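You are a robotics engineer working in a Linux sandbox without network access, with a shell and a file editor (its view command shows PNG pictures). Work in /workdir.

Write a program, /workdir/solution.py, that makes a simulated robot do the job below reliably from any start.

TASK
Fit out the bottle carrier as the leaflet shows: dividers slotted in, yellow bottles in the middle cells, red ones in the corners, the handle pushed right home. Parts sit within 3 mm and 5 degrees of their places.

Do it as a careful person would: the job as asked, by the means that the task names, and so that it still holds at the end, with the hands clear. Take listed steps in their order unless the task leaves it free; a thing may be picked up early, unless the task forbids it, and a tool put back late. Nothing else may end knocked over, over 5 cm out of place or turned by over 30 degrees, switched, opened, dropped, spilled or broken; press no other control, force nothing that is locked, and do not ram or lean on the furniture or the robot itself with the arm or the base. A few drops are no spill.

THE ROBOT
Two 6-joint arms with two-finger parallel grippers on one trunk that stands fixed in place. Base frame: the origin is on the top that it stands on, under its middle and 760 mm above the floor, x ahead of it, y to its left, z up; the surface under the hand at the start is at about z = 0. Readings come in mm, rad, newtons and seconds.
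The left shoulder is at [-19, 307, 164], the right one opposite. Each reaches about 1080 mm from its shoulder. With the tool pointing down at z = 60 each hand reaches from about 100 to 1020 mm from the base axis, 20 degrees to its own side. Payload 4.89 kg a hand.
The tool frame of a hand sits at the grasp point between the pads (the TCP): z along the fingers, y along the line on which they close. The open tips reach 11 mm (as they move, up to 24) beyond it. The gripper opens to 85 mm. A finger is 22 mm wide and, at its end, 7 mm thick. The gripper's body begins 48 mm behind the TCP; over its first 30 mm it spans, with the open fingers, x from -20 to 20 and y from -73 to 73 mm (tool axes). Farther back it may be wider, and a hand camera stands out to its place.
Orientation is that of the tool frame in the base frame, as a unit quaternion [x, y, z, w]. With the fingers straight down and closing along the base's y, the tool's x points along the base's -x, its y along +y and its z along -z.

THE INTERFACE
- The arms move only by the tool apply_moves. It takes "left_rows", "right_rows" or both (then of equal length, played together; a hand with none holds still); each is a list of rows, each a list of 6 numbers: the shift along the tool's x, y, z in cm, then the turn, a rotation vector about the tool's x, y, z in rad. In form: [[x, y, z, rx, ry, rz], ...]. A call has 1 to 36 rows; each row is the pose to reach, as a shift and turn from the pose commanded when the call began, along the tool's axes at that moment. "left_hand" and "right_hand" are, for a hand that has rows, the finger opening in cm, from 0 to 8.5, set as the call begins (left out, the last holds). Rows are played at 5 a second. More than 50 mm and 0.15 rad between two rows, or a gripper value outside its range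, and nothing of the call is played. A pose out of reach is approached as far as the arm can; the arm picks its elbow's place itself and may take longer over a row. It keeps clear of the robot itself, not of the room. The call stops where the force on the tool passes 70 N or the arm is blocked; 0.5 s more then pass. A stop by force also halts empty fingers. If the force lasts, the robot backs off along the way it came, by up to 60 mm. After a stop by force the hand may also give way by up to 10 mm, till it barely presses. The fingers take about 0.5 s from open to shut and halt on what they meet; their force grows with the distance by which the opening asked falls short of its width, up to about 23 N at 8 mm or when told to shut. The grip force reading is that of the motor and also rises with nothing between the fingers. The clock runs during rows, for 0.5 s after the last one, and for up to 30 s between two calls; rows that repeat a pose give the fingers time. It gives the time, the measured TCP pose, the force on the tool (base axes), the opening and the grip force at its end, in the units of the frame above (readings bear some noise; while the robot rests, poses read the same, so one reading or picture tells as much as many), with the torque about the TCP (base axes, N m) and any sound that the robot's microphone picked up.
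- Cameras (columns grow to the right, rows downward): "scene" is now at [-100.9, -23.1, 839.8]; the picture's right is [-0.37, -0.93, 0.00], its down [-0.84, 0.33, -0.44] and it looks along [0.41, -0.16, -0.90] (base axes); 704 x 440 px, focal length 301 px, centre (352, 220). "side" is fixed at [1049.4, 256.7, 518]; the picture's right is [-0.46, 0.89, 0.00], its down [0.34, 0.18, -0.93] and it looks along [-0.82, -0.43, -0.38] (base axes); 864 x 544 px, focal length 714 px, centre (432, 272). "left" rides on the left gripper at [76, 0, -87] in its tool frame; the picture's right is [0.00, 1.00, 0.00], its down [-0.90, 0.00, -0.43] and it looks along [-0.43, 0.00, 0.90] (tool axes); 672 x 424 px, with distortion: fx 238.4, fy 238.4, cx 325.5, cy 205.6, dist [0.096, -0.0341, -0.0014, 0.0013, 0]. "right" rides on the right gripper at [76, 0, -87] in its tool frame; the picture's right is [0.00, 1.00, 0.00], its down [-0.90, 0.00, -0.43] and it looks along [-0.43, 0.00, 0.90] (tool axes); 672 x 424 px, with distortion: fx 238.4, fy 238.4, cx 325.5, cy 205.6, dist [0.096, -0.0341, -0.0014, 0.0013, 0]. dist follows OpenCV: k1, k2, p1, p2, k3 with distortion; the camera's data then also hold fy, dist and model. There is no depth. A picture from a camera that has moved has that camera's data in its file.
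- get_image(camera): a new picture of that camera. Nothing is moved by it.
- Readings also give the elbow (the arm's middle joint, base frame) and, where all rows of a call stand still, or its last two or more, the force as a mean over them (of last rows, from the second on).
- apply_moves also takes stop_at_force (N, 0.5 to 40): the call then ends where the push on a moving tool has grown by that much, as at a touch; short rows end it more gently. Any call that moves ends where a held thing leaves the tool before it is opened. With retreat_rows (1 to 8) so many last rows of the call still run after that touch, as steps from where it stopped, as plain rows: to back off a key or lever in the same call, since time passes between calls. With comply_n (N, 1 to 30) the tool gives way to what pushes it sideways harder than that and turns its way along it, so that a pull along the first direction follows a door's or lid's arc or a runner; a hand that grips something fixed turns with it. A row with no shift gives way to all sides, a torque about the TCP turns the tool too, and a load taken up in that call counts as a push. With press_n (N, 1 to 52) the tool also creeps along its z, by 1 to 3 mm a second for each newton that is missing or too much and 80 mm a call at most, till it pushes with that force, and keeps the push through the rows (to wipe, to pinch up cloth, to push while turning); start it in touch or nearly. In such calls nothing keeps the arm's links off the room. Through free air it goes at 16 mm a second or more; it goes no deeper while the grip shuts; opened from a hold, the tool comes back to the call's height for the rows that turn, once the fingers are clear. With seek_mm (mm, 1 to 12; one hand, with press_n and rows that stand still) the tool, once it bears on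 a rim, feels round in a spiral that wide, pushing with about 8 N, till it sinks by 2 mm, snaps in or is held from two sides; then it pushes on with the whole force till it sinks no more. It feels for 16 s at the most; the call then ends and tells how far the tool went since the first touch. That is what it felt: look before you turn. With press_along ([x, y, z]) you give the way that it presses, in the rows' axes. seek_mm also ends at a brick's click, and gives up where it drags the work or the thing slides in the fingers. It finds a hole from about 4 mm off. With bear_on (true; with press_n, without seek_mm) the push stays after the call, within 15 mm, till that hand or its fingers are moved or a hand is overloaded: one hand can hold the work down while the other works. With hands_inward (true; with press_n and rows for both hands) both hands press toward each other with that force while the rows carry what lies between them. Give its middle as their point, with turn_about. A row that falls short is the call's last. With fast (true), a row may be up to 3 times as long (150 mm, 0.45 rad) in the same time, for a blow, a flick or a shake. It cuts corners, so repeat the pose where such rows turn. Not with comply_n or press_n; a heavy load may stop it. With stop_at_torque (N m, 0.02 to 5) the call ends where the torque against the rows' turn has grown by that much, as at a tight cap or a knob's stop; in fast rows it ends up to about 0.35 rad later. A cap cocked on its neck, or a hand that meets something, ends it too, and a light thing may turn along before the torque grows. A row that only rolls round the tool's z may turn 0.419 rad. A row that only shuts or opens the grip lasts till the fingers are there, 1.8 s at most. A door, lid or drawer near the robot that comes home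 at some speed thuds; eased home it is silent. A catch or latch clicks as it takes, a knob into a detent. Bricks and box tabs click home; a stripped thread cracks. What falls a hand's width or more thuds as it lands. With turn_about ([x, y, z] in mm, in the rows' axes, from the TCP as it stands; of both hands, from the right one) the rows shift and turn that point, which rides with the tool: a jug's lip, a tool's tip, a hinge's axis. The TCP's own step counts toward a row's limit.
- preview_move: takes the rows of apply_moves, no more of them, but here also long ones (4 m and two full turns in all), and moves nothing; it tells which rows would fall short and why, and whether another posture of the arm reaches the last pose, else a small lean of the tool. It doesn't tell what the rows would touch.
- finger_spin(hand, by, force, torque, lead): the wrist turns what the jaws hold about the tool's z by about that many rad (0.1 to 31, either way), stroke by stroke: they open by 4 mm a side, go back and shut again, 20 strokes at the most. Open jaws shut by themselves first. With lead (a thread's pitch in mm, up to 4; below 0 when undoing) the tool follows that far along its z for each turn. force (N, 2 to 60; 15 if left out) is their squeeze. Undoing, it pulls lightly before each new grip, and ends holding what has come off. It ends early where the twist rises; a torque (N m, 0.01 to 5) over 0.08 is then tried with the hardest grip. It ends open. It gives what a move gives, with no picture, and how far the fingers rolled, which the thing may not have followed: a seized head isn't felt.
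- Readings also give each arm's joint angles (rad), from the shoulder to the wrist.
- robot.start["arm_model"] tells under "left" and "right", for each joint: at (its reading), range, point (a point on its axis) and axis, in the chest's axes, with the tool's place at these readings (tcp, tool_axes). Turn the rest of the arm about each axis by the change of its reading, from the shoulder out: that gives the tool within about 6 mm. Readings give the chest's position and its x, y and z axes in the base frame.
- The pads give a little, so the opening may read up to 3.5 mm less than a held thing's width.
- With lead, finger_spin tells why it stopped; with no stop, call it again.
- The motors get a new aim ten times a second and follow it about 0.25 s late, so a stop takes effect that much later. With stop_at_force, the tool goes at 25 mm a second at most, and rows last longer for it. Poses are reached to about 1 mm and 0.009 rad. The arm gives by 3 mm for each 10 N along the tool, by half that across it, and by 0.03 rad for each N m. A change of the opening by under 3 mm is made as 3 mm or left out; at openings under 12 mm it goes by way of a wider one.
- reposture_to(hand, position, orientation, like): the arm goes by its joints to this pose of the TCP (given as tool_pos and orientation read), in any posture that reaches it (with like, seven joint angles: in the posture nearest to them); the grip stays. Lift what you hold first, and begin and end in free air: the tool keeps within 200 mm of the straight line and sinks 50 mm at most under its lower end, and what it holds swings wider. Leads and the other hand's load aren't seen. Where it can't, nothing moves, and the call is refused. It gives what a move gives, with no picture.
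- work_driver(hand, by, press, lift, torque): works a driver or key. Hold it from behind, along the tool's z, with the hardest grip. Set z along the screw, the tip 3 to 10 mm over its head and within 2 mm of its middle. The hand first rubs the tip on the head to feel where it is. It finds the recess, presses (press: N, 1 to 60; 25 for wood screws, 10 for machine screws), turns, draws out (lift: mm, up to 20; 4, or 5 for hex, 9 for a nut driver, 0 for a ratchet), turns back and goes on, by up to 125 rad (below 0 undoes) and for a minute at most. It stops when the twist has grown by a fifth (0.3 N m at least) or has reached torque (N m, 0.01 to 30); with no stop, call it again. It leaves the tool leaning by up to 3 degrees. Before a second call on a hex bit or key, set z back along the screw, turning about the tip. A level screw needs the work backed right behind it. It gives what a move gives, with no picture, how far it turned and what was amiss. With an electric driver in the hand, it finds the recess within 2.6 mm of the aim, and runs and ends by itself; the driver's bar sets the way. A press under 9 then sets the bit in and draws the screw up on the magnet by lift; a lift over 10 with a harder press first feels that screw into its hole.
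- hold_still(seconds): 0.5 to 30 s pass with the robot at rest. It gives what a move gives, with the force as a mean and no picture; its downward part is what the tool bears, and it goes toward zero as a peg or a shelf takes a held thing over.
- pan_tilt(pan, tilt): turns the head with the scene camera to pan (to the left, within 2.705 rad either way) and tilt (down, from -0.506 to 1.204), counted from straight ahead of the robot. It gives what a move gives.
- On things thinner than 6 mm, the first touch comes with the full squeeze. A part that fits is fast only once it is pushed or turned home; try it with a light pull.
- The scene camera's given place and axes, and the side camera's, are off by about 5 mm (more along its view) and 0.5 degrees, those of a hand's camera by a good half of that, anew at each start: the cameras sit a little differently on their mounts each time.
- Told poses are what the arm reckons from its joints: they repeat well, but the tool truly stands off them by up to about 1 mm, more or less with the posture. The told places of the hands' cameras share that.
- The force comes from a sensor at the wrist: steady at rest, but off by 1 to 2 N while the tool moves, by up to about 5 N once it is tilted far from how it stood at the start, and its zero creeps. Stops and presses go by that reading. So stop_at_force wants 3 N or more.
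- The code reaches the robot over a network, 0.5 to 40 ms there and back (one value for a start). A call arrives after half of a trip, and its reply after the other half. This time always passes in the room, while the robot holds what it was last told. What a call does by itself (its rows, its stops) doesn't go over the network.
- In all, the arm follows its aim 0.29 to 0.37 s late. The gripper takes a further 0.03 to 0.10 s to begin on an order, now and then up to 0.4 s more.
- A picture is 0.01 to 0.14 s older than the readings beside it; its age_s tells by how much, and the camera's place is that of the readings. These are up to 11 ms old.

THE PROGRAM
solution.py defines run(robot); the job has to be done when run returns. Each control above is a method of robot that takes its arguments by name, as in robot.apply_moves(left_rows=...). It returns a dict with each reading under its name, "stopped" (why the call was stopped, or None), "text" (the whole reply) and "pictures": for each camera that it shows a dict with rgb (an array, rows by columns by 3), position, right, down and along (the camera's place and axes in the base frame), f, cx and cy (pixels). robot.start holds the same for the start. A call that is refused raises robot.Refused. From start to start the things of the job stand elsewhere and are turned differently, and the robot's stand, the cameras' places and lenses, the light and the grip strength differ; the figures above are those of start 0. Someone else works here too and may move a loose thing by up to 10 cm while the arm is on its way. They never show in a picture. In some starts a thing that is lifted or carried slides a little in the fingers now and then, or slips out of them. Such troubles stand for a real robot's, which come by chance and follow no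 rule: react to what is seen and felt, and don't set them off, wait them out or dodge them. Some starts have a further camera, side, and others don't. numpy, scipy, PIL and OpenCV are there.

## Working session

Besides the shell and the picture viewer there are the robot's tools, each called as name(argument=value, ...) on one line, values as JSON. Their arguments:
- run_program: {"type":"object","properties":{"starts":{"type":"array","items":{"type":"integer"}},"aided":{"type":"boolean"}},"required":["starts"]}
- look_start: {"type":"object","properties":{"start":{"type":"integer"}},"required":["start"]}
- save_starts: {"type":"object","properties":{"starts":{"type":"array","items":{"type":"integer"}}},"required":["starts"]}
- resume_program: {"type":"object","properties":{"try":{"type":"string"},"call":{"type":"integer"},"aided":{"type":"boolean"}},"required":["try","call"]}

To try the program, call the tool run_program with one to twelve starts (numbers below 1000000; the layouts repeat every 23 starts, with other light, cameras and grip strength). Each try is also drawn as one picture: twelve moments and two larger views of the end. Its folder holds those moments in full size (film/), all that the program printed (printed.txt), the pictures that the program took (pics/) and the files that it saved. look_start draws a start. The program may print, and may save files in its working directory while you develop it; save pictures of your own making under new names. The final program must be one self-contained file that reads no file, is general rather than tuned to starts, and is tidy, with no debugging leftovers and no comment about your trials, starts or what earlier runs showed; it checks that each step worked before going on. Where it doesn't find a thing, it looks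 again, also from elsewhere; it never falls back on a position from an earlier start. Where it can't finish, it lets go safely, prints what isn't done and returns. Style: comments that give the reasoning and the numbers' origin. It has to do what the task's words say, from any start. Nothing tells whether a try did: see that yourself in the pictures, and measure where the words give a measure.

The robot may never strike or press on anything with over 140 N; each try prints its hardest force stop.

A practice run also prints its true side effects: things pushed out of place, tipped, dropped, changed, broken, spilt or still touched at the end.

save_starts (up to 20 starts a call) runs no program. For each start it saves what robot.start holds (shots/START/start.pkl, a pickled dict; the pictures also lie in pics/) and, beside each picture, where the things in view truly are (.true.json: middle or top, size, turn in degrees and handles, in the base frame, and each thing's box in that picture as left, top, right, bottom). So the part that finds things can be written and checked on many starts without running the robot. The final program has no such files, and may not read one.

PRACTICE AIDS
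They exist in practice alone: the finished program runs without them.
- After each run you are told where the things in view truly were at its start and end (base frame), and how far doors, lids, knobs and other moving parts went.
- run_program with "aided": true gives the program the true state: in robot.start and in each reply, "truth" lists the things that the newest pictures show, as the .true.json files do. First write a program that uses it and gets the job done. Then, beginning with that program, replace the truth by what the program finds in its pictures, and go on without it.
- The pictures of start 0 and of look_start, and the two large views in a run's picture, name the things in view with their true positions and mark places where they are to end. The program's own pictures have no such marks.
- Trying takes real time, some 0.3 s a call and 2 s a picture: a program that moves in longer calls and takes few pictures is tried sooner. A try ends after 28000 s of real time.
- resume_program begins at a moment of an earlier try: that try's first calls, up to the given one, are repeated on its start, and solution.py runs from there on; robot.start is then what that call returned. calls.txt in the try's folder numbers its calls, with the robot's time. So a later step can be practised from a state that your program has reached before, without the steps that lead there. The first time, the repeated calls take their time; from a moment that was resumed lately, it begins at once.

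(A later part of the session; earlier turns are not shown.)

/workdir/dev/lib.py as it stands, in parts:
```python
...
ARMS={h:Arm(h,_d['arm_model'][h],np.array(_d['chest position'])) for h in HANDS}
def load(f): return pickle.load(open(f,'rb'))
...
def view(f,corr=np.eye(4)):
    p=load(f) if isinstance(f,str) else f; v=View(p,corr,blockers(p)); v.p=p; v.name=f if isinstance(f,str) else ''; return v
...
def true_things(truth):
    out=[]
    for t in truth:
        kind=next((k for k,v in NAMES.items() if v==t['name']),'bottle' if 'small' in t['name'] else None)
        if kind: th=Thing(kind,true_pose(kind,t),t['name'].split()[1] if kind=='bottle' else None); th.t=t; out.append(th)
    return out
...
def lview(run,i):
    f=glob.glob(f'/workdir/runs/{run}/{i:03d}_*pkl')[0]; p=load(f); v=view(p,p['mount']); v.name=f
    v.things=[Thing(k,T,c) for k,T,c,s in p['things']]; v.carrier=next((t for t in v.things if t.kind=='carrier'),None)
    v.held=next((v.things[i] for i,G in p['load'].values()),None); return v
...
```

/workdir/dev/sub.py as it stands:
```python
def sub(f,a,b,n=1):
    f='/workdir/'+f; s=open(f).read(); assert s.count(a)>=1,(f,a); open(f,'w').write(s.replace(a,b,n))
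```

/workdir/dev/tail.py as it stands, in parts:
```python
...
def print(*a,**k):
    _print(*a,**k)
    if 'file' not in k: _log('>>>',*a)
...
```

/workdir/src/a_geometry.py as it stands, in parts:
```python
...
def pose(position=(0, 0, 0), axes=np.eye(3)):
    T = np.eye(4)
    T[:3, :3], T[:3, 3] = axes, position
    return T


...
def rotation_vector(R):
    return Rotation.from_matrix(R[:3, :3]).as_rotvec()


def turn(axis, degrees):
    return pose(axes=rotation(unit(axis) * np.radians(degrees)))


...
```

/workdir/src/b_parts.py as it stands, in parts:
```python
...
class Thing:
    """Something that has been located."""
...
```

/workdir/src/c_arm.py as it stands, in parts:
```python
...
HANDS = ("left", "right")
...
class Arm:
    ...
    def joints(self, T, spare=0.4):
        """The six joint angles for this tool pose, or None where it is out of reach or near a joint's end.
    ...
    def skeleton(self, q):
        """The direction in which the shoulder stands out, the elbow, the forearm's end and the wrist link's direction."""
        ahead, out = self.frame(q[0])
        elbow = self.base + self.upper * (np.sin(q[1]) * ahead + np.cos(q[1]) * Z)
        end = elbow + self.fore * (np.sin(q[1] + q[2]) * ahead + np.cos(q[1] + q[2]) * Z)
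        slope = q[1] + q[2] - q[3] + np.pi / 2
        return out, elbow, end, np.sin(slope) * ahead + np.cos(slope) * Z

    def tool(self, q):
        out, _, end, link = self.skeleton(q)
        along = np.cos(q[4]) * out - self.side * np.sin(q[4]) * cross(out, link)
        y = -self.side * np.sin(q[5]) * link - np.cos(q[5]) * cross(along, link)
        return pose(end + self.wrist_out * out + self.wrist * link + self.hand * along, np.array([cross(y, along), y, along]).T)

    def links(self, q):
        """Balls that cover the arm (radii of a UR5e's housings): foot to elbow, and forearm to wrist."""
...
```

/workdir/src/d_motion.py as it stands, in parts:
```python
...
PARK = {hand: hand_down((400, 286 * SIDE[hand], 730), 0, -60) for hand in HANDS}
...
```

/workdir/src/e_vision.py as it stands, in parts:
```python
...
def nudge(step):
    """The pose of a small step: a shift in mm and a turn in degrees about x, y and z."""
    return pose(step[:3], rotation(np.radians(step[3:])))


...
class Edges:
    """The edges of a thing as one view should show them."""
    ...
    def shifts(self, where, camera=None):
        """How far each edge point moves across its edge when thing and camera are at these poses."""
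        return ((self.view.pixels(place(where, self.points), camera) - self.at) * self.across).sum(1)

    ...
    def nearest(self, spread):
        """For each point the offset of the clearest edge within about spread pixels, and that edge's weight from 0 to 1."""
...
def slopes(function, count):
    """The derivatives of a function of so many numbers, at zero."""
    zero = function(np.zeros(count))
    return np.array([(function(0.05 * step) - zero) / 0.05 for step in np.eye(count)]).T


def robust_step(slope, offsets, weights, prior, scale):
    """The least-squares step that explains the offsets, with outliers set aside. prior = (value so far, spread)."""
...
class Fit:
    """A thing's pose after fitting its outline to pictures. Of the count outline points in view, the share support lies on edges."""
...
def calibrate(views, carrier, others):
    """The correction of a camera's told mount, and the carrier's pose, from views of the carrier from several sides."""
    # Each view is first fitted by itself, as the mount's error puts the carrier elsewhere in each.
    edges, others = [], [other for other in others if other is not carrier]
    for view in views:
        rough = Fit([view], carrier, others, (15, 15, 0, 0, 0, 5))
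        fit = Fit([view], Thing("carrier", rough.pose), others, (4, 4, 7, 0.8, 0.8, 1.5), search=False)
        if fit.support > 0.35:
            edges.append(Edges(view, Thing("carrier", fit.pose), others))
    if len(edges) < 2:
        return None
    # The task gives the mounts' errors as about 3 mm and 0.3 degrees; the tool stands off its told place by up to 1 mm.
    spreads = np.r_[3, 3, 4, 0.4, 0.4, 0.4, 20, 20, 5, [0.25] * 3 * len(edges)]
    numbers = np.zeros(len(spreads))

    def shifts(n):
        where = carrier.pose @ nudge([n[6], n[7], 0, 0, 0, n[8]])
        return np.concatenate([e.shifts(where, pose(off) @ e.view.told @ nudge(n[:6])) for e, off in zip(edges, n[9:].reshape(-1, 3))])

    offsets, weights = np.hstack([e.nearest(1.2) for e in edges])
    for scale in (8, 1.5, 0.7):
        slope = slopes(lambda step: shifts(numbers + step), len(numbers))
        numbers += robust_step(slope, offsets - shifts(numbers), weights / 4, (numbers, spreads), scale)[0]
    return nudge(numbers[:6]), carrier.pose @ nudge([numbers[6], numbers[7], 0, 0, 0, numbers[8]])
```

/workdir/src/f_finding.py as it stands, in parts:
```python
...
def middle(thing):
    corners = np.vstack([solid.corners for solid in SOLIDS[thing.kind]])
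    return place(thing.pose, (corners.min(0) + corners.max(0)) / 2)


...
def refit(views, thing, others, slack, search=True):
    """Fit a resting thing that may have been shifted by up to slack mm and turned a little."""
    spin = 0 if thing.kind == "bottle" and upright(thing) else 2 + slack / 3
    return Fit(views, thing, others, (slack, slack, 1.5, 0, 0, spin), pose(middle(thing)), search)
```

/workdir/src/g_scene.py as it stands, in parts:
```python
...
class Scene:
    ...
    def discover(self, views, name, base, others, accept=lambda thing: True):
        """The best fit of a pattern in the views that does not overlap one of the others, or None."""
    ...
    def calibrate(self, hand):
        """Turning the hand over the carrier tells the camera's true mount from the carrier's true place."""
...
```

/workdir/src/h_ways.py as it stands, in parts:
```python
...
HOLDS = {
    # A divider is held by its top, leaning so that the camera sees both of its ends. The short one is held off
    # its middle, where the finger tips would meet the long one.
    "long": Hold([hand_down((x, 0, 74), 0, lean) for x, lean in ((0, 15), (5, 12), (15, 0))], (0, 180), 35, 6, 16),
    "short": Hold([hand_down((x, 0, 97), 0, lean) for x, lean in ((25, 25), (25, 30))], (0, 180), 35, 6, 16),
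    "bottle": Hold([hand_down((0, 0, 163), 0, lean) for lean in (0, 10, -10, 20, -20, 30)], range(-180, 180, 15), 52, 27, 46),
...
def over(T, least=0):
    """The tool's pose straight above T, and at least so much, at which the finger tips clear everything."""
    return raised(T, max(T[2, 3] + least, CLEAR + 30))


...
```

```bash
cd /workdir/dev; cat > v2.py <<'E'
from lib import *
v=lview('018_start21',79); h=[t for t in v.things if t.kind=='handle'][0]; print(middle(h))
a=ARMS['left']
for sp in (0,15,-15,30,-30):
  for g in HOLDS['handle'].grips[::2]:
    take=turn(Z,sp)@g; T=over(h.pose@take,70); q=a.joints(T)
    if q is None: continue
    b=np.vstack(a.links(q)); print(sp,take[:3,3],T[:3,3],q,round((b[:,1]+b[:,3]).max()))
    if np.abs(take[:3,3]-(-11,-3,158)).max()<1:
        q0=a.joints(PARK['left'])
        for s in np.linspace(.7,1,7):
            qq=q0+s*(q-q0); b=np.vstack(a.links(qq)); k=np.argmax(b[:,1]+b[:,3])
            print('      ',a.tool(qq)[:3,3],'elbow',a.skeleton(qq)[1],'ymax',b[k,1]+b[k,3])
        for p in ((162.1,89.2,269.8),(162.7,101.1,269.4)):
            b=np.vstack(a.links(a.joints(pose(p,T[:3,:3])))); print('   at',p,(b[:,1]+b[:,3]).max())
# wall foot
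for run,px in (('018_start21',[(345,728),(402,698)]),('015_start8',[(1520-1200,700),(1600-1200,668)])):
    v=lview(run,1)
    for u,w in px:
        d=v.pose[:3,:3]@np.r_[(np.array([u/2,(w+150)/2])-v.centre)/v.focal,1]; print(run,v.pose[:3,3]+d*(-760-v.pose[2,3])/d[2])
E
python v2.py
```

```text
[148.95 138.06  30.72]
0 [-11.82   0.   162.08] [155.92  97.57 268.  ] [ 0.93 -0.32  2.01  1.53  1.65 -0.46] 579
0 [-12.   0. 160.] [155.57  99.62 268.  ] [ 0.87 -0.45  2.11  1.67  1.57 -0.53] 611
0 [-11.82   0.   157.92] [155.22 101.68 268.  ] [ 0.78 -0.58  2.22  1.78  1.47 -0.61] 633
0 [-11.41   0.   163.71] [156.2   95.97 268.  ] [ 0.97 -0.22  1.93  1.42  1.7  -0.41] 550
15 [-11.42  -3.06 162.08] [152.91  97.05 268.  ] [ 1.1  -0.32  2.05  1.63  1.87 -0.26] 594
15 [-11.59  -3.11 160.  ] [152.51  99.09 268.  ] [ 1.06 -0.45  2.16  1.8   1.82 -0.35] 633
15 [-11.42  -3.06 157.92] [152.2  101.16 268.  ] [ 1.   -0.57  2.27  1.96  1.74 -0.44] 666
       [269.19 104.49 402.19] elbow [-114.64  568.21  522.06] ymax 616.7696693166575
       [250.62  99.49 379.1 ] elbow [-107.03  576.83  522.03] ymax 625.887365632937
       [231.45  96.19 356.26] elbow [-99.   585.05 521.99] ymax 634.642184427054
       [211.84  94.67 333.69] elbow [-90.56 592.87 521.95] ymax 643.0118613975503
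       [191.98  94.97 311.44] elbow [-81.74 600.25 521.91] ymax 650.9750920076544
       [172.04  97.12 289.53] elbow [-72.56 607.18 521.87] ymax 658.5115857110836
       [152.2  101.16 268.  ] elbow [-63.04 613.65 521.84] ymax 665.602117648292
   at (162.1, 89.2, 269.8) 651.5535420998868
   at (162.7, 101.1, 269.4) 659.7085005598658
15 [-11.02  -2.95 163.71] [153.29  95.47 268.  ] [ 1.12 -0.23  1.96  1.49  1.9  -0.19] 559
-15 [-11.42   3.06 162.08] [158.94  98.09 268.  ] [ 0.78 -0.28  1.97  1.39  1.46 -0.66] 553
-15 [-11.59   3.11 160.  ] [158.63 100.15 268.  ] [ 0.7  -0.4   2.07  1.49  1.37 -0.72] 576
-15 [-11.42   3.06 157.92] [158.23 102.19 268.  ] [ 0.6  -0.53  2.17  1.57  1.26 -0.79] 589
-15 [-11.02   2.95 163.71] [159.11  96.47 268.  ] [ 0.83 -0.19  1.89  1.3   1.53 -0.62] 529
30 [-10.23  -5.91 162.08] [150.1   96.57 268.  ] [ 1.27 -0.29  2.08  1.66  2.11 -0.05] 591
30 [-10.39  -6.   160.  ] [149.66  98.6  268.  ] [ 1.26 -0.4   2.19  1.87  2.09 -0.17] 633
30 [-10.23  -5.91 157.92] [149.39 100.67 268.  ] [ 1.23 -0.51  2.31  2.09  2.04 -0.29] 672
30 [ -9.88  -5.71 163.71] [150.57  95.   268.  ] [ 1.27 -0.19  1.98  1.5   2.11  0.03] 554
-30 [-10.23   5.91 162.08] [161.75  98.57 268.  ] [ 0.65 -0.21  1.93  1.22  1.32 -0.86] 521
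-30 [-10.39   6.   160.  ] [161.48 100.64 268.  ] [ 0.57 -0.32  2.02  1.3   1.23 -0.91] 539
-30 [-10.23   5.91 157.92] [161.04 102.68 268.  ] [ 0.46 -0.44  2.12  1.35  1.12 -0.96] 548
-30 [ -9.88   5.71 163.71] [161.82  96.94 268.  ] [ 0.72 -0.12  1.85  1.15  1.4  -0.82] 502
018_start21 [-393.25  754.07 -760.  ]
018_start21 [-339.47  644.75 -760.  ]
015_start8 [-468.45  927.09 -760.  ]
015_start8 [-404.1   748.71 -760.  ]
```

```bash
cd /workdir/dev; cat > t_cal2.py <<'E'
from lib import *
# true mounts from all carrier views with the true carrier pose
def carrier_of(p):
    t=[t for t in true_things(p['truth']) if t.kind=='carrier']
    return t and Thing('carrier',t[0].pose@turn(Z,180*(t[0].pose[1,0]>0)))
def numbers(M): return np.r_[M[:3,3],np.degrees(rotation_vector(M))]
def true_mount(run,h):
    E=[];C=[]
    for f in sorted(glob.glob(f'/workdir/runs/{run}/0*pkl')):
        p=load(f)
        if p['camera']!=h or not carrier_of(p) or not('sight' in f or 'calibrate' in f or 'survey' in f): continue
        v=lview(run,int(os.path.basename(f)[:3])); c=carrier_of(p); oth=[t for t in v.things if t.kind!='carrier']; M=p['mount']
        if v.carrier and 'sight' in f: c0=v.carrier
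        else: c0=c
        r=refit([v],c0,oth,8); r=Fit([v],Thing('carrier',r.pose),oth,(4,4,7,.8,.8,1.5),search=False)
        if r.support>.55 and r.count>100: E.append(Edges(v,Thing('carrier',r.pose),oth)); C.append(c.pose)
        if len(E)>=24: break
    if len(E)<7: return None,None
    sp=np.r_[5,5,8,.6,.6,.6,.3,.3,.3,[.4]*3*len(E)]; n=np.zeros(len(sp))
    sh=lambda n:np.concatenate([e.shifts(c@nudge([n[6],n[7],0,0,0,n[8]]),pose(o)@e.view.told@nudge(n[:6])) for e,c,o in zip(E,C,n[9:].reshape(-1,3))])
    o,w=np.hstack([e.nearest(1.2) for e in E])
    for sc in (8,1.5,.7):
        S=slopes(lambda s:sh(n+s),len(n)); n+=robust_step(S,o-sh(n),w/4,(n,sp),sc)[0]
    return n[:6],numbers(M)
if __name__=='__main__':
    out={}
    for run in sys.argv[2:]:
        for h in HANDS:
            t,u=true_mount(run,h)
            if t is not None: out[run,h]=t; print(run,h,'true',t,'used-true',u-t,flush=True)
    pickle.dump(out,open(sys.argv[1],'wb'))
E
python t_cal2.py /tmp/m1.pkl 015_start0 015_start6 015_start8 015_start15 018_start0 > /tmp/a.txt & python t_cal2.py /tmp/m2.pkl 018_start29 018_start38 018_start3 018_start21 > /tmp/b.txt; wait; cat /tmp/a.txt /tmp/b.txt
```

```text
015_start0 left true [-0.62 -0.23 -2.18 -0.09  0.29  0.25] used-true [ 0.2  -0.05  0.33  0.03  0.02 -0.15]
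015_start0 right true [ 0.2   0.6  -0.32  0.08  0.19  0.01] used-true [ 0.12 -0.91  0.64 -0.18 -0.02  0.04]
015_start6 left true [-0.33  1.83  1.41 -0.02  0.36 -0.37] used-true [ 0.35  0.31 -1.84 -0.   -0.13  0.44]
015_start6 right true [ 0.32 -1.78 -2.76 -0.07  0.23 -0.21] used-true [ 0.2   1.22 -1.85  0.11 -0.05  0.25]
015_start8 left true [ 1.   -0.63 -1.84 -0.07  0.29 -0.02] used-true [ 0.06  0.2   0.22  0.09 -0.02  0.06]
015_start8 right true [-0.79  1.61  2.81  0.09  0.08  0.06] used-true [ 0.32 -0.1   0.36 -0.   -0.08 -0.06]
015_start15 left true [ 0.18 -0.54 -2.52 -0.29  0.12  0.03] used-true [ 0.3  -0.03  0.5   0.06 -0.04 -0.02]
015_start15 right true [-1.29 -0.35 -4.73 -0.01 -0.01  0.01] used-true [-0.21  0.59  0.5   0.12  0.03  0.03]
018_start0 left true [-0.69 -0.06 -2.16 -0.09  0.3   0.18] used-true [ 0.3   0.14 -0.82  0.01  0.02 -0.08]
018_start0 right true [-0.04 -0.23  0.13 -0.05  0.29  0.03] used-true [ 0.28 -0.62 -0.73 -0.16 -0.11  0.02]
018_start29 left true [ 0.54 -2.83  2.27 -0.41  0.02 -0.  ] used-true [ 0.07  0.64 -0.6   0.14  0.03  0.  ]
018_start29 right true [ 2.18 -2.59 -1.97 -0.02 -0.16 -0.24] used-true [-0.66  0.33 -0.48  0.07  0.14  0.2 ]
018_start38 left true [-1.86  0.66  9.02 -0.06  0.2   0.14] used-true [ 1.43 -1.05 -2.99 -0.08 -0.17 -0.11]
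018_start38 right true [-1.23 -1.47  4.52  0.01  0.33  0.01] used-true [ 0.63 -0.1  -0.13  0.01 -0.05  0.08]
018_start3 left true [ 0.58  1.12 -5.23 -0.16 -0.09 -0.09] used-true [-0.82  0.54  4.87  0.01  0.14  0.11]
018_start3 right true [-2.45 -0.53 -3.47  0.34  0.18  0.11] used-true [ 0.6   0.   -0.27  0.02 -0.05 -0.03]
018_start21 left true [-2.99 -1.41 -2.43  0.08 -0.02 -0.09] used-true [ 0.2  -0.18  0.34 -0.   -0.    0.13]
018_start21 right true [ 0.63 -0.79  4.95  0.08  0.19  0.17] used-true [ 0.23 -0.11  0.48  0.01 -0.08 -0.16]
```

```bash
cd /workdir/dev; cat > t_cal3.py <<'E'
from lib import *
from t_cal2 import numbers,carrier_of
TM=pickle.load(open('/tmp/m1.pkl','rb'))|pickle.load(open('/tmp/m2.pkl','rb'))
def calviews(run,h):
    ids=[int(os.path.basename(f)[:3]) for f in sorted(glob.glob(f'/workdir/runs/{run}/0*calibrate.pkl')) if load(f)['camera']==h][:3]
    V=[lview(run,i) for i in ids]; extra=[lview(run,ids[-1]+k) for k in (1,2)]
    for v in V+extra: v.pose=v.told
    return V,extra
if __name__=='__main__':
  for run,h in (('018_start3','left'),('018_start38','left'),('015_start6','left')):
    V,ex=calviews(run,h); c=V[0].carrier; print(run,h,TM[run,h])
    for v in V:
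        r=Fit([v],c,[],(15,15,0,0,0,5)); f=Fit([v],Thing('carrier',r.pose),[],(4,4,7,.8,.8,1.5),search=False)
        print('  ',round(r.support,2),r.numbers,round(f.support,2),f.count,f.numbers)
        g=Fit([v],Thing('carrier',r.pose),[],(5,5,12,0,0,1.5)); f=Fit([v],Thing('carrier',g.pose),[],(4,4,7,.8,.8,1.5),search=False)
        print('       ',round(g.support,2),g.numbers,round(f.support,2),f.count,f.numbers)
E
python t_cal3.py
```

```text
018_start3 left [ 0.58  1.12 -5.23 -0.16 -0.09 -0.09]
   0.38 [ 4.01 -3.03 -0.35] 0.47 463 [ 0.56 -1.24  1.66 -0.47  0.15  0.31]
        0.72 [-3.7   2.25 -5.89  0.34] 0.72 464 [-0.27 -0.27  0.07 -0.18  0.13  0.06]
   0.37 [ 7.92 -0.53 -0.47] 0.44 466 [-0.5   0.28  1.29  0.03  0.04  0.55]
        0.69 [-7.52 -0.64 -5.59  0.39] 0.71 450 [-0.11 -0.24 -0.04 -0.17  0.03  0.06]
   0.46 [ 2.29 -0.1   0.01] 0.71 451 [-1.5  -0.62 -5.54  0.01  0.01  0.04]
        0.72 [-1.5  -0.64 -5.64  0.04] 0.72 451 [-0.07  0.01 -0.    0.01  0.03  0.01]
018_start38 left [-1.86  0.66  9.02 -0.06  0.2   0.14]
   0.38 [-5.35  0.13  0.45] 0.5 463 [ 0.46  0.39  1.5   0.3  -0.03 -0.25]
        0.76 [ 4.81 -2.45  8.52 -0.32] 0.78 464 [ 0.25 -0.03  0.1  -0.01 -0.11 -0.04]
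   0.39 [-4.17  2.02  0.92] 0.39 450 [ 1.04 -0.28  1.82  0.24 -0.26 -0.29]
        0.76 [ 7.63 -1.16  8.09 -0.57] 0.8 450 [ 0.2   0.42  0.09  0.32 -0.05 -0.15]
   0.37 [4.44 0.51 0.96] 0.44 451 [-0.74  0.15  1.67 -0.21  0.24 -0.38]
        0.62 [ 1.56  1.    8.19 -0.66] 0.62 452 [-0.34 -0.19  0.14 -0.15  0.17 -0.05]
015_start6 left [-0.33  1.83  1.41 -0.02  0.36 -0.37]
   0.7 [ 1.86 -1.45 -0.17] 0.75 464 [ 0.12 -0.03 -0.89 -0.09 -0.19 -0.02]
        0.75 [-0.22  0.11 -0.93  0.01] 0.75 464 [ 0.33 -0.13  0.03 -0.09 -0.18 -0.03]
   0.7 [ 2.46  2.07 -0.18] 0.75 450 [ 0.22  0.41 -1.32  0.28  0.01 -0.04]
        0.74 [ 0.24  0.02 -1.28  0.01] 0.75 450 [ 0.    0.4  -0.05  0.28  0.   -0.05]
   0.72 [-1.25 -0.63 -0.2 ] 0.75 450 [ 0.01 -0.25 -1.01 -0.19 -0.11 -0.02]
        0.75 [-0.2   0.03 -0.92  0.02] 0.75 450 [ 0.2  -0.28 -0.11 -0.19 -0.11 -0.04]
```

```bash
cd /workdir/dev; python - <<'E'
from sub import sub
sub('src/e_vision.py','''        rough = Fit([view], carrier, others, (15, 15, 0, 0, 0, 5))
        fit = Fit([view], Thing("carrier", rough.pose), others, (4, 4, 7, 0.8, 0.8, 1.5), search=False)
        if fit.support > 0.35:
''','''        fit = Fit([view], carrier, others, (15, 15, 0, 0, 0, 5))
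        fit = Fit([view], Thing("carrier", fit.pose), others, (9, 9, 16, 0, 0, 1.5))
        fit = Fit([view], Thing("carrier", fit.pose), others, (4, 4, 7, 0.8, 0.8, 1.5), search=False)
        if fit.support > 0.5:
''')
sub('src/e_vision.py','''    # The task gives the mounts' errors as about 3 mm and 0.3 degrees; the tool stands off its told place by up to 1 mm.
    spreads = np.r_[3, 3, 4, 0.4''','''    # A mount is off by about 3 mm, more along the view, and 0.3 degrees; the tool stands off its told place by up to 1 mm.
    spreads = np.r_[3, 3, 6, 0.4''')
E
cat > t_cal4.py <<'E'
from t_cal3 import *
for (run,h),t in list(TM.items())[int(sys.argv[1])::2]:
    V,ex=calviews(run,h); c=V[0].carrier; tc=carrier_of(V[0].p); out=[]
    for views in (V,V+ex):
        M,C=calibrate(views,c,[]); out.append(f"{numbers(M)-t} C{(C-tc.pose)[:2,3]}")
    print(run,h[0],*out,flush=True)
E
python t_cal4.py 0 > /tmp/a.txt & python t_cal4.py 1 > /tmp/b.txt; wait; cat /tmp/a.txt /tmp/b.txt
```

```text
015_start0 l [ 0.2  -0.05  0.32  0.03  0.02 -0.15] C[0.52 0.57] [ 0.23  0.02  0.34  0.03  0.03 -0.18] C[0.48 0.47]
015_start6 l [ 0.36  0.31 -1.84 -0.   -0.13  0.43] C[ 0.52 -0.76] [-0.15  0.66 -1.89  0.05  0.01 -0.01] C[ 0.47 -0.83]
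015_start8 l [ 0.05  0.19  0.22  0.09 -0.01  0.07] C[0.67 0.18] [-0.27 -0.11  0.34  0.01  0.08 -0.13] C[0.62 0.02]
015_start15 l [ 0.33 -0.02  0.49  0.06 -0.05 -0.02] C[-0.13  0.09] [ 0.04 -0.27  0.55 -0.    0.02 -0.04] C[-0.17 -0.03]
018_start0 l [ 0.31  0.15 -0.83  0.02  0.02 -0.09] C[0.68 0.65] [ 0.36  0.12 -0.79 -0.    0.03 -0.08] C[0.64 0.55]
018_start29 l [ 0.08  0.63 -0.59  0.14  0.02  0.  ] C[0.21 0.3 ] [-0.02  0.45 -0.54  0.09  0.07 -0.12] C[0.17 0.17]
018_start38 l [ 0.48 -0.27 -0.07 -0.07 -0.01 -0.05] C[ 1.07 -1.18] [ 0.79 -0.   -0.16 -0.03 -0.06 -0.07] C[ 1.02 -1.28]
018_start3 l [-0.23 -0.23 -0.29  0.08 -0.    0.06] C[-0.97 -0.01] [-0.44 -0.49 -0.23  0.02  0.05 -0.01] C[-0.99 -0.11]
018_start21 l [ 0.2  -0.17  0.33  0.   -0.    0.13] C[0.32 0.29] [-0.1  -0.03  0.35  0.01  0.08 -0.09] C[0.27 0.17]
015_start0 r [ 0.12 -0.9   0.64 -0.18 -0.02  0.04] C[0.62 0.65] [-0.05 -0.36  0.55 -0.08  0.02  0.1 ] C[0.59 0.6 ]
015_start6 r [ 0.19  1.22 -1.87  0.11 -0.05  0.25] C[-0.21 -0.19] [ 0.1   0.84 -1.76  0.05 -0.02 -0.09] C[-0.2  -0.04]
015_start8 r [ 0.32 -0.06  0.37  0.   -0.08 -0.06] C[ 0.8  -0.44] [ 0.24  0.29  0.37  0.07 -0.07  0.01] C[ 0.78 -0.45]
015_start15 r [-0.21  0.6   0.48  0.12  0.03  0.03] C[ 0.43 -0.5 ] [ 0.34 -0.19  0.66 -0.04 -0.08  0.  ] C[ 0.39 -0.36]
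018_start0 r [ 0.29 -0.61 -0.74 -0.15 -0.11  0.02] C[0.42 0.67] [ 0.32  0.16 -0.85 -0.01 -0.1  -0.02] C[0.41 0.62]
018_start29 r [-0.66  0.34 -0.49  0.07  0.14  0.2 ] C[-0.92 -0.13] [ 0.65 -0.59 -0.25 -0.09 -0.1  -0.08] C[-0.93  0.01]
018_start38 r [ 0.65 -0.1  -0.12  0.01 -0.05  0.07] C[-0.11 -1.  ] [ 0.7  -0.31 -0.05 -0.04 -0.08 -0.06] C[-0.14 -0.88]
018_start3 r [ 0.59  0.01 -0.29  0.02 -0.05 -0.03] C[-0.06  0.53] [ 0.53 -0.29 -0.19 -0.04 -0.04 -0.05] C[-0.08  0.59]
018_start21 r [ 0.18  0.16  0.48  0.05 -0.07 -0.16] C[ 0.59 -0.44] [ 0.32 -0.04  0.55  0.01 -0.11  0.03] C[ 0.6 -0.4]
```

```bash
cd /workdir; cat > dev/brief.sh <<'E'
#!/bin/bash
# brief.sh RUN FROM TO : compact log
sed -n "${2:-1},${3:-\$}p" /workdir/runs/$1/log.txt | grep -v "KNOWN\|<survey\|discover.*np.float\|^PIC.*survey" | sed -e 's/ sd\[[^]]*\]//' -e 's/<_step//' -e 's/ M\[[^]]*\]//' -e 's/ cpu [0-9]*//' -e 's/stopped in row/row/' -e 's/ (left hand)//' -e 's/ (right hand)//' -e 's/      fit/   f/' -e 's/, /,/g' | cut -c1-${W:-170}
E
chmod +x dev/brief.sh; grep -n "STEP\|>>>" runs/018_start38/log.txt; dev/brief.sh 018_start38 118 175
```

```text
52:=== STEP ('long', None) [0.0, 0.0, 8.0]
119:=== STEP ('short', None) [33.0, 0.0, 8.0]
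146:>>> The short divider: it slipped from the fingers. Looking again.
254:>>> The short divider: it is not in its place. Looking again.
335:=== STEP ('short', None) [-33.0, 0.0, 8.0]
398:=== STEP ('bottle', 'yellow') [0.0, 33.0, 8.0]
432:>>> The yellow bottle: it slipped from the fingers. Looking again.
535:=== STEP ('bottle', 'yellow') [0.0, -33.0, 8.0]
597:=== STEP ('bottle', 'red') [66.0, 33.0, 8.0]
659:=== STEP ('bottle', 'red') [66.0, -33.0, 8.0]
723:=== STEP ('bottle', 'red') [-66.0, 33.0, 8.0]
775:=== STEP ('bottle', 'red') [-66.0, -33.0, 8.0]
856:=== STEP ('handle', None) [-117.0, 0.0, 199.0]
957:>>> Traceback (most recent call last):
965:    _log('=== STEP',a[:2],_r(a[2][:3,3])); return _step0(self,*a)
SETTLED True
=== STEP ('short',None) [33.0,0.0,8.0]
CHOSE short [270.0,120.0,61.0] 5.5 ('left',[25.0,0.0,97.0],'lean',25.0)
CHOSE short [270.0,210.0,61.0] 5.4 ('left',[25.0,0.0,97.0],'lean',25.0)
  l t137.9 n12 f p[294.7,120.0,267.1] F[0.2,-1.3,0.3] w34.8 travel<take 
PIC 019_review left review<take
   f carrier s0.75 n468 [-1.4,-1.4,0.2,0.0] ERR[0.6,-1.3,3.2] tilt 0/0.0 dyaw 0.0 refit
   f carrier s0.74 n468 [-1.4,-1.8,-0.1,0.0] ERR[0.6,-1.7,3.0] tilt 0/0.0 dyaw 0.0 refit
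   f handle s0.82 n150 [0.1,-0.1,0.0,-0.1] ERR[-0.7,-0.9,0.2] tilt 90/90.0 refit
   f handle s0.84 n150 [0.2,-0.4,0.0,-0.1] ERR[-0.7,-1.2,0.2] tilt 90/90.0 refit
   f short s0.69 n154 [-0.1,0.4,0.4,0.7] ERR[0.0,-0.1,1.3] tilt 0/0.0 dyaw 0.5 refit
   f short s0.69 n155 [-0.1,0.5,0.2,0.7] ERR[-0.0,0.0,1.2] tilt 0/0.0 dyaw 0.5 refit
   f short s0.57 n46 [0.1,0.2,0.1,0.3] ERR[-0.0,-1.2,1.3] tilt 0/0.0 dyaw 0.1 refit
   f short s0.73 n46 [0.0,0.6,0.1,0.4] ERR[-0.1,-0.8,1.3] tilt 0/0.0 dyaw 0.2 refit
  l t143.8 n9 f8.0 p[294.3,120.5,167.0] F[0.2,-0.9,0.4] w34.8 take 
PIC 020_review left review<take
   f carrier s0.77 n244 [-0.4,0.1,-0.1,-0.0] ERR[0.3,-1.2,3.2] tilt 0/0.0 dyaw 0.0 refit
   f carrier s0.78 n244 [-0.4,0.1,-0.0,-0.0] ERR[0.3,-1.2,3.2] tilt 0/0.0 dyaw 0.0 refit
   f handle s0.74 n148 [-0.1,-0.3,0.1,0.0] ERR[-0.8,-1.3,0.3] tilt 90/90.0 refit
   f handle s0.74 n148 [-0.1,-0.8,0.0,0.0] ERR[-0.8,-1.7,0.2] tilt 90/90.0 refit
   f short s0.70 n157 [0.0,0.4,0.8,-0.2] ERR[0.1,0.3,2.2] tilt 0/0.0 dyaw 0.3 refit
   f short s0.70 n157 [0.0,0.5,0.7,-0.2] ERR[0.1,0.4,2.0] tilt 0/0.0 dyaw 0.3 refit
   f short s0.68 n46 [0.4,0.3,0.4,-0.1] ERR[0.3,-0.5,1.7] tilt 0/0.0 dyaw 0.2 refit
   f short s0.74 n46 [0.5,0.5,0.3,-0.1] ERR[0.4,-0.3,1.6] tilt 0/0.0 dyaw 0.2 refit
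  l t147.8 n8 f8.0 p[295.6,120.8,112.0] F[0.5,-0.6,0.5] w34.8 take 
  l t149.5 n4 f p[295.7,120.8,112.1] F[0.8,-0.6,1.2] w5.9 grip<shut<take 
  l t151.6 n7 f p[295.0,120.7,152.7] F[0.9,-0.8,-0.6] w5.9 take 
  l t154.3 n10 f p[295.2,120.9,334.5] F[0.0,-1.4,0.2] w0.0 take heard: thud row 10: the held thing left the tool; the commanded pose is now the measured one
>>> The short divider: it slipped from the fingers. Looking again.
  l t159.7 n15 f p[399.9,286.2,730.0] F[0.2,1.9,-0.6] w0.0 travel<park<look_down 
   f carrier s0.89 n455 [3.2,1.4,-0.5,0.2]  refit
  r t170.4 n15 f p[400.0,-285.5,730.0] F[-0.5,1.0,-2.2] w85.1 travel<park<travel 
   f carrier s0.89 n455 [3.2,1.4,-0.5,0.2] ERR[3.5,0.2,2.7] tilt 0/0.0 dyaw 0.3 refit
      discover bottle 5 None
      discover bottle 5 None
```

```bash
cd /workdir; sed -n 146,215p runs/018_start38/log.txt | grep "KNOWN\|discover\|CHOSE" | cut -c1-120; dev/brief.sh 018_start38 420 470;  sed -n 470,500p runs/018_start38/log.txt | grep "KNOWN\|CHOSE" | cut -c1-120
```

```text
      discover bottle 5 (np.float64(0.78), 546, [222.6, -249.4, 96.7])
      discover bottle 5 (np.float64(0.72), 490, [316.6, -337.5, 96.4])
      discover bottle 5 (np.float64(0.73), 521, [233.4, -454.1, 96.6])
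      discover bottle 5 (np.float64(0.77), 533, [222.5, -337.0, 96.7])
      discover bottle 5 (np.float64(0.67), 432, [316.2, -424.5, 96.5])
      discover bottle 5 None
      discover handle 5 (np.float64(0.74), 472, [166.5, 197.9, 31.9])
      discover short 5 (np.float64(0.75), 601, [268.5, 119.0, 61.1])
      discover short 5 (np.float64(0.74), 629, [270.4, 210.3, 60.6])
      discover bottle 5 None
      discover fallen bottle 5 (np.float64(0.71), 651, [364.1, -137.8, 28.9])
   KNOWN carrier None [225.3, -66.2, 113.2] 
   KNOWN long None [225.3, -66.2, 48.7] seated
   KNOWN bottle yellow [222.6, -249.4, 96.7] 
   KNOWN bottle red [316.6, -337.5, 96.4] 
   KNOWN bottle red [233.4, -454.1, 96.6] 
   KNOWN bottle red [222.5, -337.0, 96.7] 
   KNOWN bottle yellow [316.2, -424.5, 96.5] 
   KNOWN handle None [166.5, 197.9, 31.9] 
   KNOWN short None [268.5, 119.0, 61.1] 
   KNOWN short None [270.4, 210.3, 60.6] 
   KNOWN bottle red [364.1, -137.8, 28.9] 
CHOSE short [268.0, 119.0, 61.0] 5.5 ('left', [25.0, 0.0, 97.0], 'lean', 25.0) cpu 30
CHOSE short [270.0, 210.0, 61.0] 5.4 ('left', [25.0, 0.0, 97.0], 'lean', 25.0) cpu 30
   f bottle s0.74 n138 [0.1,-0.4,-0.3] ERR[-0.9,-1.3,-0.9] tilt 0/0.0 refit
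   f bottle s0.67 n168 [0.0,-0.2,-0.2] ERR[-1.0,-0.5,-0.9] tilt 0/0.0 refit
   f bottle s0.66 n168 [0.0,-0.2,-0.3] ERR[-0.9,-0.6,-0.9] tilt 0/0.0 refit
   f bottle s0.70 n156 [0.1,-0.2,0.0] ERR[-0.8,-0.8,-0.6] tilt 0/0.0 refit
   f bottle s0.70 n156 [0.1,-0.3,-0.0] ERR[-0.7,-0.8,-0.7] tilt 0/0.0 refit
   f bottle s0.55 n55 [-0.1,-0.1,-0.1,0.0] ERR[-0.1,-1.1,0.9] tilt 90/90.0 refit
   f bottle s0.66 n52 [-0.7,1.8,-0.1,-1.4] ERR[-0.7,0.8,1.0] tilt 90/90.0 refit
   f bottle s0.61 n160 [-0.1,-0.1,-0.3] ERR[-1.1,-0.5,-0.7] tilt 0/0.0 refit
   f bottle s0.62 n160 [-0.1,-0.1,-0.2] ERR[-1.1,-0.5,-0.7] tilt 0/0.0 refit
  r t430.6 n8 f8.0 p[222.2,-249.8,176.4] F[-0.3,0.2,0.3] w52.2 take 
  r t432.3 n4 f p[221.8,-249.3,176.6] F[-0.9,0.8,-0.2] w26.6 grip<shut<take 
  r t433.9 n7 f p[222.1,-249.9,215.3] F[0.0,0.1,0.0] w0.0 take row 6: the held thing left the tool; the commanded pose is now the measured one
>>> The yellow bottle: it slipped from the fingers. Looking again.
  r t435.6 n4 f p[222.2,-250.0,215.4] F[-0.2,0.3,-0.5] w14.8 grip<let_go 
  r t437.5 n6 f p[222.2,-250.0,267.7] F[-0.5,0.0,0.1] w14.8 rise<let_go 
  r t442.8 n12 f p[400.1,-286.0,730.1] F[-1.2,1.0,-1.6] w14.8 travel<park<look_down 
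   f carrier s0.91 n448 [5.0,0.1,-0.1,0.2]  refit
  r t453.4 n15 f p[400.2,-285.2,730.0] F[-0.8,1.2,-1.5] w14.8 travel<park<travel 
   f carrier s0.91 n448 [5.0,0.1,-0.1,0.2] ERR[4.4,0.8,0.5] tilt 0/0.0 dyaw -0.1 refit
      discover bottle 5 None
      discover bottle 5 None
CHOSE bottle [222.0,-251.0,96.0] 12.0 ('right',[0.0,0.0,163.0],'lean',0.0)
  l t469.9 n15 f p[400.1,285.6,729.6] F[-0.6,1.3,-0.2] w0.0 travel<park<travel 
```

View /workdir/runs/018_start38/film.png

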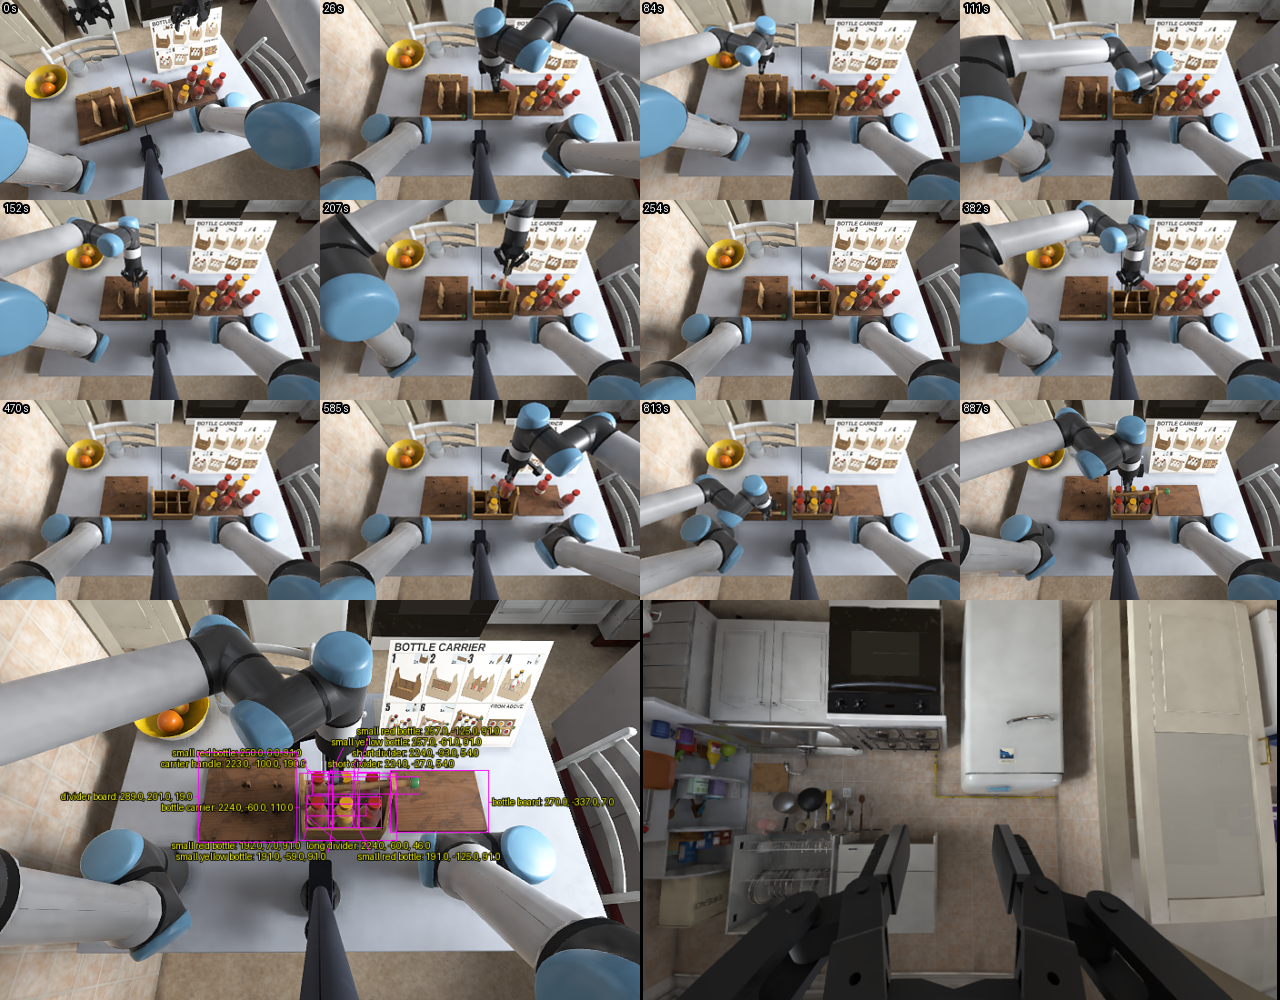

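```bash
cd /workdir; dev/brief.sh 018_start38 856 956
```

```text
=== STEP ('handle',None) [-117.0,0.0,199.0]
CHOSE handle [166.0,198.0,31.0] 10.2 ('left',[-12.0,0.0,160.0],'lean',0.0)
  r t793.1 n17 f p[400.2,-285.8,729.9] F[-1.1,1.2,-1.6] w46.2 travel<park<travel 
  l t797.2 n17 f p[166.8,157.9,267.5] F[0.2,-0.4,-0.5] w40.0 travel<take 
PIC 112_review left review<take
   f handle s0.81 n142 [1.5,0.3,-0.1,0.0] ERR[0.8,-0.6,-0.0] tilt 90/90.0 refit
   f handle s0.82 n140 [1.6,0.8,-0.0,0.0] ERR[0.9,-0.1,0.1] tilt 90/90.0 refit
  l t805.7 n10 f8.0 p[168.0,158.9,97.9] F[-0.1,-0.5,-0.5] w40.0 take 
PIC 113_review left review<take
   f handle s0.79 n122 [0.5,-0.2,0.4,0.1] ERR[1.3,-0.8,0.4] tilt 90/90.0 refit
   f handle s0.78 n122 [0.5,-0.8,0.2,0.0] ERR[1.3,-1.4,0.2] tilt 90/90.0 refit
  l t809.5 n8 f8.0 p[168.3,158.4,43.2] F[-0.6,-0.3,0.3] w40.0 take 
  l t811.2 n4 f p[168.2,158.4,43.1] F[-0.6,-0.1,0.5] w15.5 grip<shut<take 
  l t813.3 n7 f p[168.2,158.9,83.4] F[-0.1,-0.4,-1.2] w15.5 take 
  l t815.9 n9 f p[169.0,158.1,263.4] F[0.2,0.2,-1.4] w15.5 take 
  l t818.8 n11 f p[222.4,-166.8,291.8] F[-0.5,-0.2,-0.5] w15.5 travel<carry<arrive 
PIC 114_sight left sight<arrive
   f handle s0.12 n103 [-0.0,0.2,0.4,-0.0,-0.0,0.0] ERR[-0.2,-1.8,3.4] tilt 86/90.0 measure_load
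   f handle s0.48 n95 [0.2,1.1,-4.7,-0.0,0.4,-0.1] ERR[0.7,-1.5,8.8] tilt 86/90.4 measure_load
   f handle s0.39 n87 [6.2,-0.1,-15.2,-0.0,2.7,-0.1] ERR[-0.4,4.5,20.8] tilt 86/92.7 measure_load
   f carrier s0.66 n224 [1.6,0.8,0.2,0.4] ERR[0.8,0.6,-0.0] tilt 0/0.0 dyaw 0.1 refit
   f carrier s0.71 n224 [2.0,1.0,0.4,0.0] ERR[1.1,0.8,0.2] tilt 0/0.0 dyaw -0.3 refit
  l t827.9 n11 f6 p[222.7,-346.9,256.9] F[-0.5,0.2,-1.2] w15.5 leg<advance 
PIC 115_sight left sight<leg<advance
   f handle s0.47 n94 [-0.1,0.2,-0.1,0.0,-0.0,-0.1] ERR[1.1,-1.8,8.7] tilt 86/89.9 measure_load
   f handle s0.57 n97 [-1.0,0.7,4.1,-0.0,-3.1,0.1] ERR[1.6,-2.7,2.4] tilt 86/86.9 measure_load
   f carrier s0.00 n0 [0.0,0.0,0.0,0.0] sd0.0 ERR[0.8,0.6,-0.0] tilt 0/0.0 dyaw 0.1 refit
   f carrier s0.00 n0 [0.0,0.0,0.0,0.0] sd0.0 ERR[0.8,0.6,-0.0] tilt 0/0.0 dyaw 0.1 refit
  l t829.6 n4 f20.0 p[223.0,-333.1,261.1] F[-0.5,-1.2,-0.4] w15.5 leg<advance 
  l t831.8 n7 f6 p[222.7,-346.6,258.4] F[-0.1,0.1,0.0] w15.5 leg<advance 
PIC 116_sight left sight<leg<advance
   f handle s0.56 n97 [-0.1,-0.0,0.2,0.0,-0.1,-0.0] ERR[1.6,-2.8,2.8] tilt 89/90.2 measure_load
   f handle s0.59 n96 [-0.7,-0.0,0.6,0.0,-0.0,-0.0] ERR[1.6,-3.4,2.5] tilt 89/90.2 measure_load
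   f handle s0.62 n97 [-1.7,-0.0,0.8,0.0,0.2,-0.0] ERR[1.6,-4.3,2.4] tilt 89/90.4 measure_load
   f carrier s0.00 n0 [0.0,0.0,0.0,0.0] sd0.0 ERR[0.8,0.6,-0.0] tilt 0/0.0 dyaw 0.1 refit
   f carrier s0.00 n0 [0.0,0.0,0.0,0.0] sd0.0 ERR[0.8,0.6,-0.0] tilt 0/0.0 dyaw 0.1 refit
  l t835.6 n8 f6 p[223.1,-346.4,210.6] F[-0.1,-0.4,0.0] w15.5 leg<advance 
PIC 117_sight left sight<leg<advance
   f handle s0.59 n97 [-0.2,-0.1,-0.1,0.0,-0.4,-0.0] ERR[1.5,-2.8,1.9] tilt 89/89.8 measure_load
   f handle s0.62 n98 [-0.8,-0.1,0.0,0.0,-0.1,-0.0] ERR[1.5,-3.4,1.8] tilt 89/90.0 measure_load
   f carrier s0.00 n0 [0.0,0.0,0.0,0.0] sd0.0 ERR[0.8,0.6,-0.0] tilt 0/0.0 dyaw 0.1 refit
   f carrier s0.00 n0 [0.0,0.0,0.0,0.0] sd0.0 ERR[0.8,0.6,-0.0] tilt 0/0.0 dyaw 0.1 refit
  l t837.9 n7 f6 p[223.1,-333.4,210.8] F[0.1,-0.4,-0.6] w15.5 leg<advance row 5: TOUCH
PIC 118_sight left sight<leg<advance
   f handle s0.64 n98 [-0.1,-0.1,-0.0,0.0,0.0,-0.1] ERR[1.5,-2.9,2.1] tilt 89/89.8 measure_load
   f handle s0.65 n98 [-0.5,-0.1,0.2,0.0,-0.0,-0.1] ERR[1.5,-3.3,1.8] tilt 89/89.8 measure_load
   f carrier s0.00 n0 [0.0,0.0,0.0,0.0] sd0.0 ERR[0.8,-3.4,-0.0] tilt 0/0.0 dyaw 0.1 refit
   f carrier s0.00 n0 [0.0,0.0,0.0,0.0] sd0.0 ERR[0.8,-3.4,-0.0] tilt 0/0.0 dyaw 0.1 refit
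  l t839.6 n4 f20.0 p[223.9,-346.4,206.9] F[-0.3,0.0,-0.3] w15.5 leg<advance 
  l t841.8 n7 f6 p[223.5,-330.6,206.8] F[-0.5,-0.4,-0.1] w15.5 leg<advance row 5: TOUCH
PIC 119_sight left sight<leg<advance
   f handle s0.62 n98 [-0.2,0.1,0.1,-0.0,-0.0,-0.0] ERR[1.3,-3.1,2.3] tilt 90/90.3 measure_load
   f handle s0.63 n97 [-0.9,0.1,0.3,-0.0,0.2,-0.0] ERR[1.3,-3.9,2.3] tilt 90/90.6 measure_load
   f carrier s0.00 n0 [0.0,0.0,0.0,0.0] sd0.0 ERR[0.8,-5.4,-0.0] tilt 0/0.0 dyaw 0.1 refit
   f carrier s0.00 n0 [0.0,0.0,0.0,0.0] sd0.0 ERR[0.8,-5.4,-0.0] tilt 0/0.0 dyaw 0.1 refit
  l t843.6 n4 f20.0 p[223.7,-344.4,214.2] F[-0.4,-0.1,-0.4] w15.5 leg<advance 
  l t846.5 n7 f6 p[223.6,-311.0,213.8] F[-0.1,-0.3,0.2] w15.5 leg<advance 
PIC 120_sight left sight<leg<advance
   f handle s0.62 n97 [-0.1,-0.3,0.1,0.0,0.3,0.0] ERR[1.7,-2.7,2.1] tilt 90/90.2 measure_load
   f handle s0.64 n97 [-0.7,-0.3,0.1,0.0,0.5,0.0] ERR[1.7,-3.2,2.2] tilt 90/90.4 measure_load
   f carrier s0.03 n52 [0.0,-0.0,0.0,0.1] ERR[0.8,-5.4,-0.0] tilt 0/0.0 dyaw 0.1 refit
   f carrier s0.75 n39 [-0.2,7.0,0.2,-0.3] ERR[0.5,1.6,0.2] tilt 0/0.0 dyaw -0.3 refit
  l t852.8 n9 f6 p[223.1,-194.3,212.2] F[-0.2,-1.6,3.0] w15.5 leg<advance 
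PIC 121_sight left sight<leg<advance
   f handle s0.66 n89 [0.1,0.3,-0.3,-0.0,1.5,0.0] ERR[1.6,-2.9,1.6] tilt 91/91.3 measure_load
   f handle s0.63 n90 [-0.7,0.3,-0.6,-0.0,2.3,0.0] ERR[1.6,-3.6,2.3] tilt 91/92.1 measure_load
   f carrier s0.36 n169 [0.3,-1.9,1.5,-0.2] ERR[1.1,-7.3,1.5] tilt 0/0.0 dyaw -0.1 refit
   f carrier s0.64 n156 [-0.0,5.7,0.4,0.5] ERR[0.7,0.3,0.3] tilt 0/0.0 dyaw 0.5 refit
  l t854.6 n4 f20.0 p[224.2,-204.8,209.3] F[-0.4,2.3,5.1] w15.5 leg<advance 
  l t856.4 n7 f6 p[223.9,-200.0,208.9] F[-0.3,1.1,3.3] w15.5 leg<advance row 6: TOUCH
PIC 122_sight left sight<leg<advance
   f handle s0.35 n88 [-0.2,-0.1,-0.7,0.0,-0.2,-0.0] ERR[1.0,-3.1,-2.0] tilt 94/89.8 measure_load
   f handle s0.62 n88 [-0.5,0.1,-1.1,-0.0,5.3,0.0] ERR[1.3,-3.2,2.0] tilt 94/95.3 measure_load
   f carrier s0.68 n138 [0.1,0.1,0.4,-0.3] ERR[0.8,0.4,0.7] tilt 0/0.0 dyaw 0.3 refit
   f carrier s0.66 n138 [0.4,0.1,0.4,-0.6] ERR[1.1,0.4,0.7] tilt 0/0.0 dyaw -0.0 refit
  l t858.3 n5 f20.0 p[224.2,-210.0,212.1] F[-0.5,1.9,2.9] w15.5 leg<advance 
  l t860.8 n7 f6 p[223.8,-188.0,212.1] F[-0.2,-1.5,2.6] w15.5 leg<advance 
PIC 123_sight left sight<leg<advance
   f handle s0.69 n86 [-0.0,-0.0,0.1,0.0,0.5,0.1] ERR[1.4,-3.1,2.8] tilt 89/90.2 measure_load
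   f handle s0.65 n87 [-0.6,-0.0,0.1,0.0,0.7,0.1] ERR[1.4,-3.6,2.9] tilt 89/90.4 measure_load
   f carrier s0.77 n156 [0.2,0.1,0.9,-0.2] ERR[1.0,0.5,1.6] tilt 0/0.0 dyaw 0.0 refit
   f carrier s0.77 n156 [0.2,0.2,0.9,-0.3] ERR[1.1,0.6,1.7] tilt 0/0.0 dyaw -0.0 refit
  l t862.7 n4 f p[223.8,-187.6,211.1] F[-0.2,-0.1,-0.4] w40.0 grip<release 
  l t864.6 n6 f p[223.9,-187.4,267.0] F[-0.1,-0.1,-1.2] w40.0 rise 
  l t868.5 n16 f p[225.2,-74.3,300.8] F[0.3,-0.7,-0.1] w40.0 travel<push_home<settle 
PIC 124_push_home left push_home<settle
  l t872.5 n16 f p[225.2,-74.5,301.0] F[-0.5,-0.5,-0.2] w40.0 travel<push_home<settle 
PIC 125_push_home left push_home<settle
   f carrier s0.75 n373 [-1.5,-0.7,0.6,-0.2] ERR[-0.5,-0.2,2.2] tilt 0/0.0 dyaw -0.2 refit
   f carrier s0.75 n373 [-1.6,-0.7,0.5,-0.2] ERR[-0.6,-0.2,2.2] tilt 0/0.0 dyaw -0.2 refit
   f handle s0.32 n248 [-10.2,0.1,-0.1,-2.5,-1.2] ERR[-1.5,-31.9,3.3] tilt 90/87.5 push_home
   f handle s0.39 n283 [-3.1,1.1,-0.2,-1.9,-0.1] ERR[0.2,0.9,1.6] tilt 90/88.1 push_home
   f handle s0.34 n287 [21.6,0.3,0.0,-2.8,-0.7] ERR[0.0,16.2,-0.3] tilt 90/87.2 push_home
   f handle s0.28 n285 [14.6,0.0,-0.0,-3.2,-1.0] ERR[0.9,59.1,-2.6] tilt 90/86.8 push_home
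CHOSE handle [224.0,-147.0,201.0] 11.2 ('left',[-12.0,0.0,48.0],'lean',2.0)
  l t874.8 n5 f p[224.5,-73.9,279.6] F[0.1,0.0,-0.3] w31.8 travel<push_home<settle 
  l t878.5 n5 f8.0 p[224.9,-74.1,210.0] F[-0.4,-0.6,0.3] w31.8 push_home<settle 
  l t880.2 n4 f p[224.8,-74.1,210.0] F[-0.6,-0.6,0.4] w15.5 grip<shut<push_home 
  l t883.6 n8 f6 p[223.3,-27.2,212.8] F[0.2,-1.2,1.4] w15.2 leg<advance<push_home 
  l t885.4 n4 f p[223.3,-27.3,212.7] F[0.0,-0.7,0.1] w31.8 grip<release<push_home 
  l t887.3 n6 f p[223.3,-27.6,267.7] F[-0.7,0.0,-1.0] w31.8 rise<push_home<settle 
```

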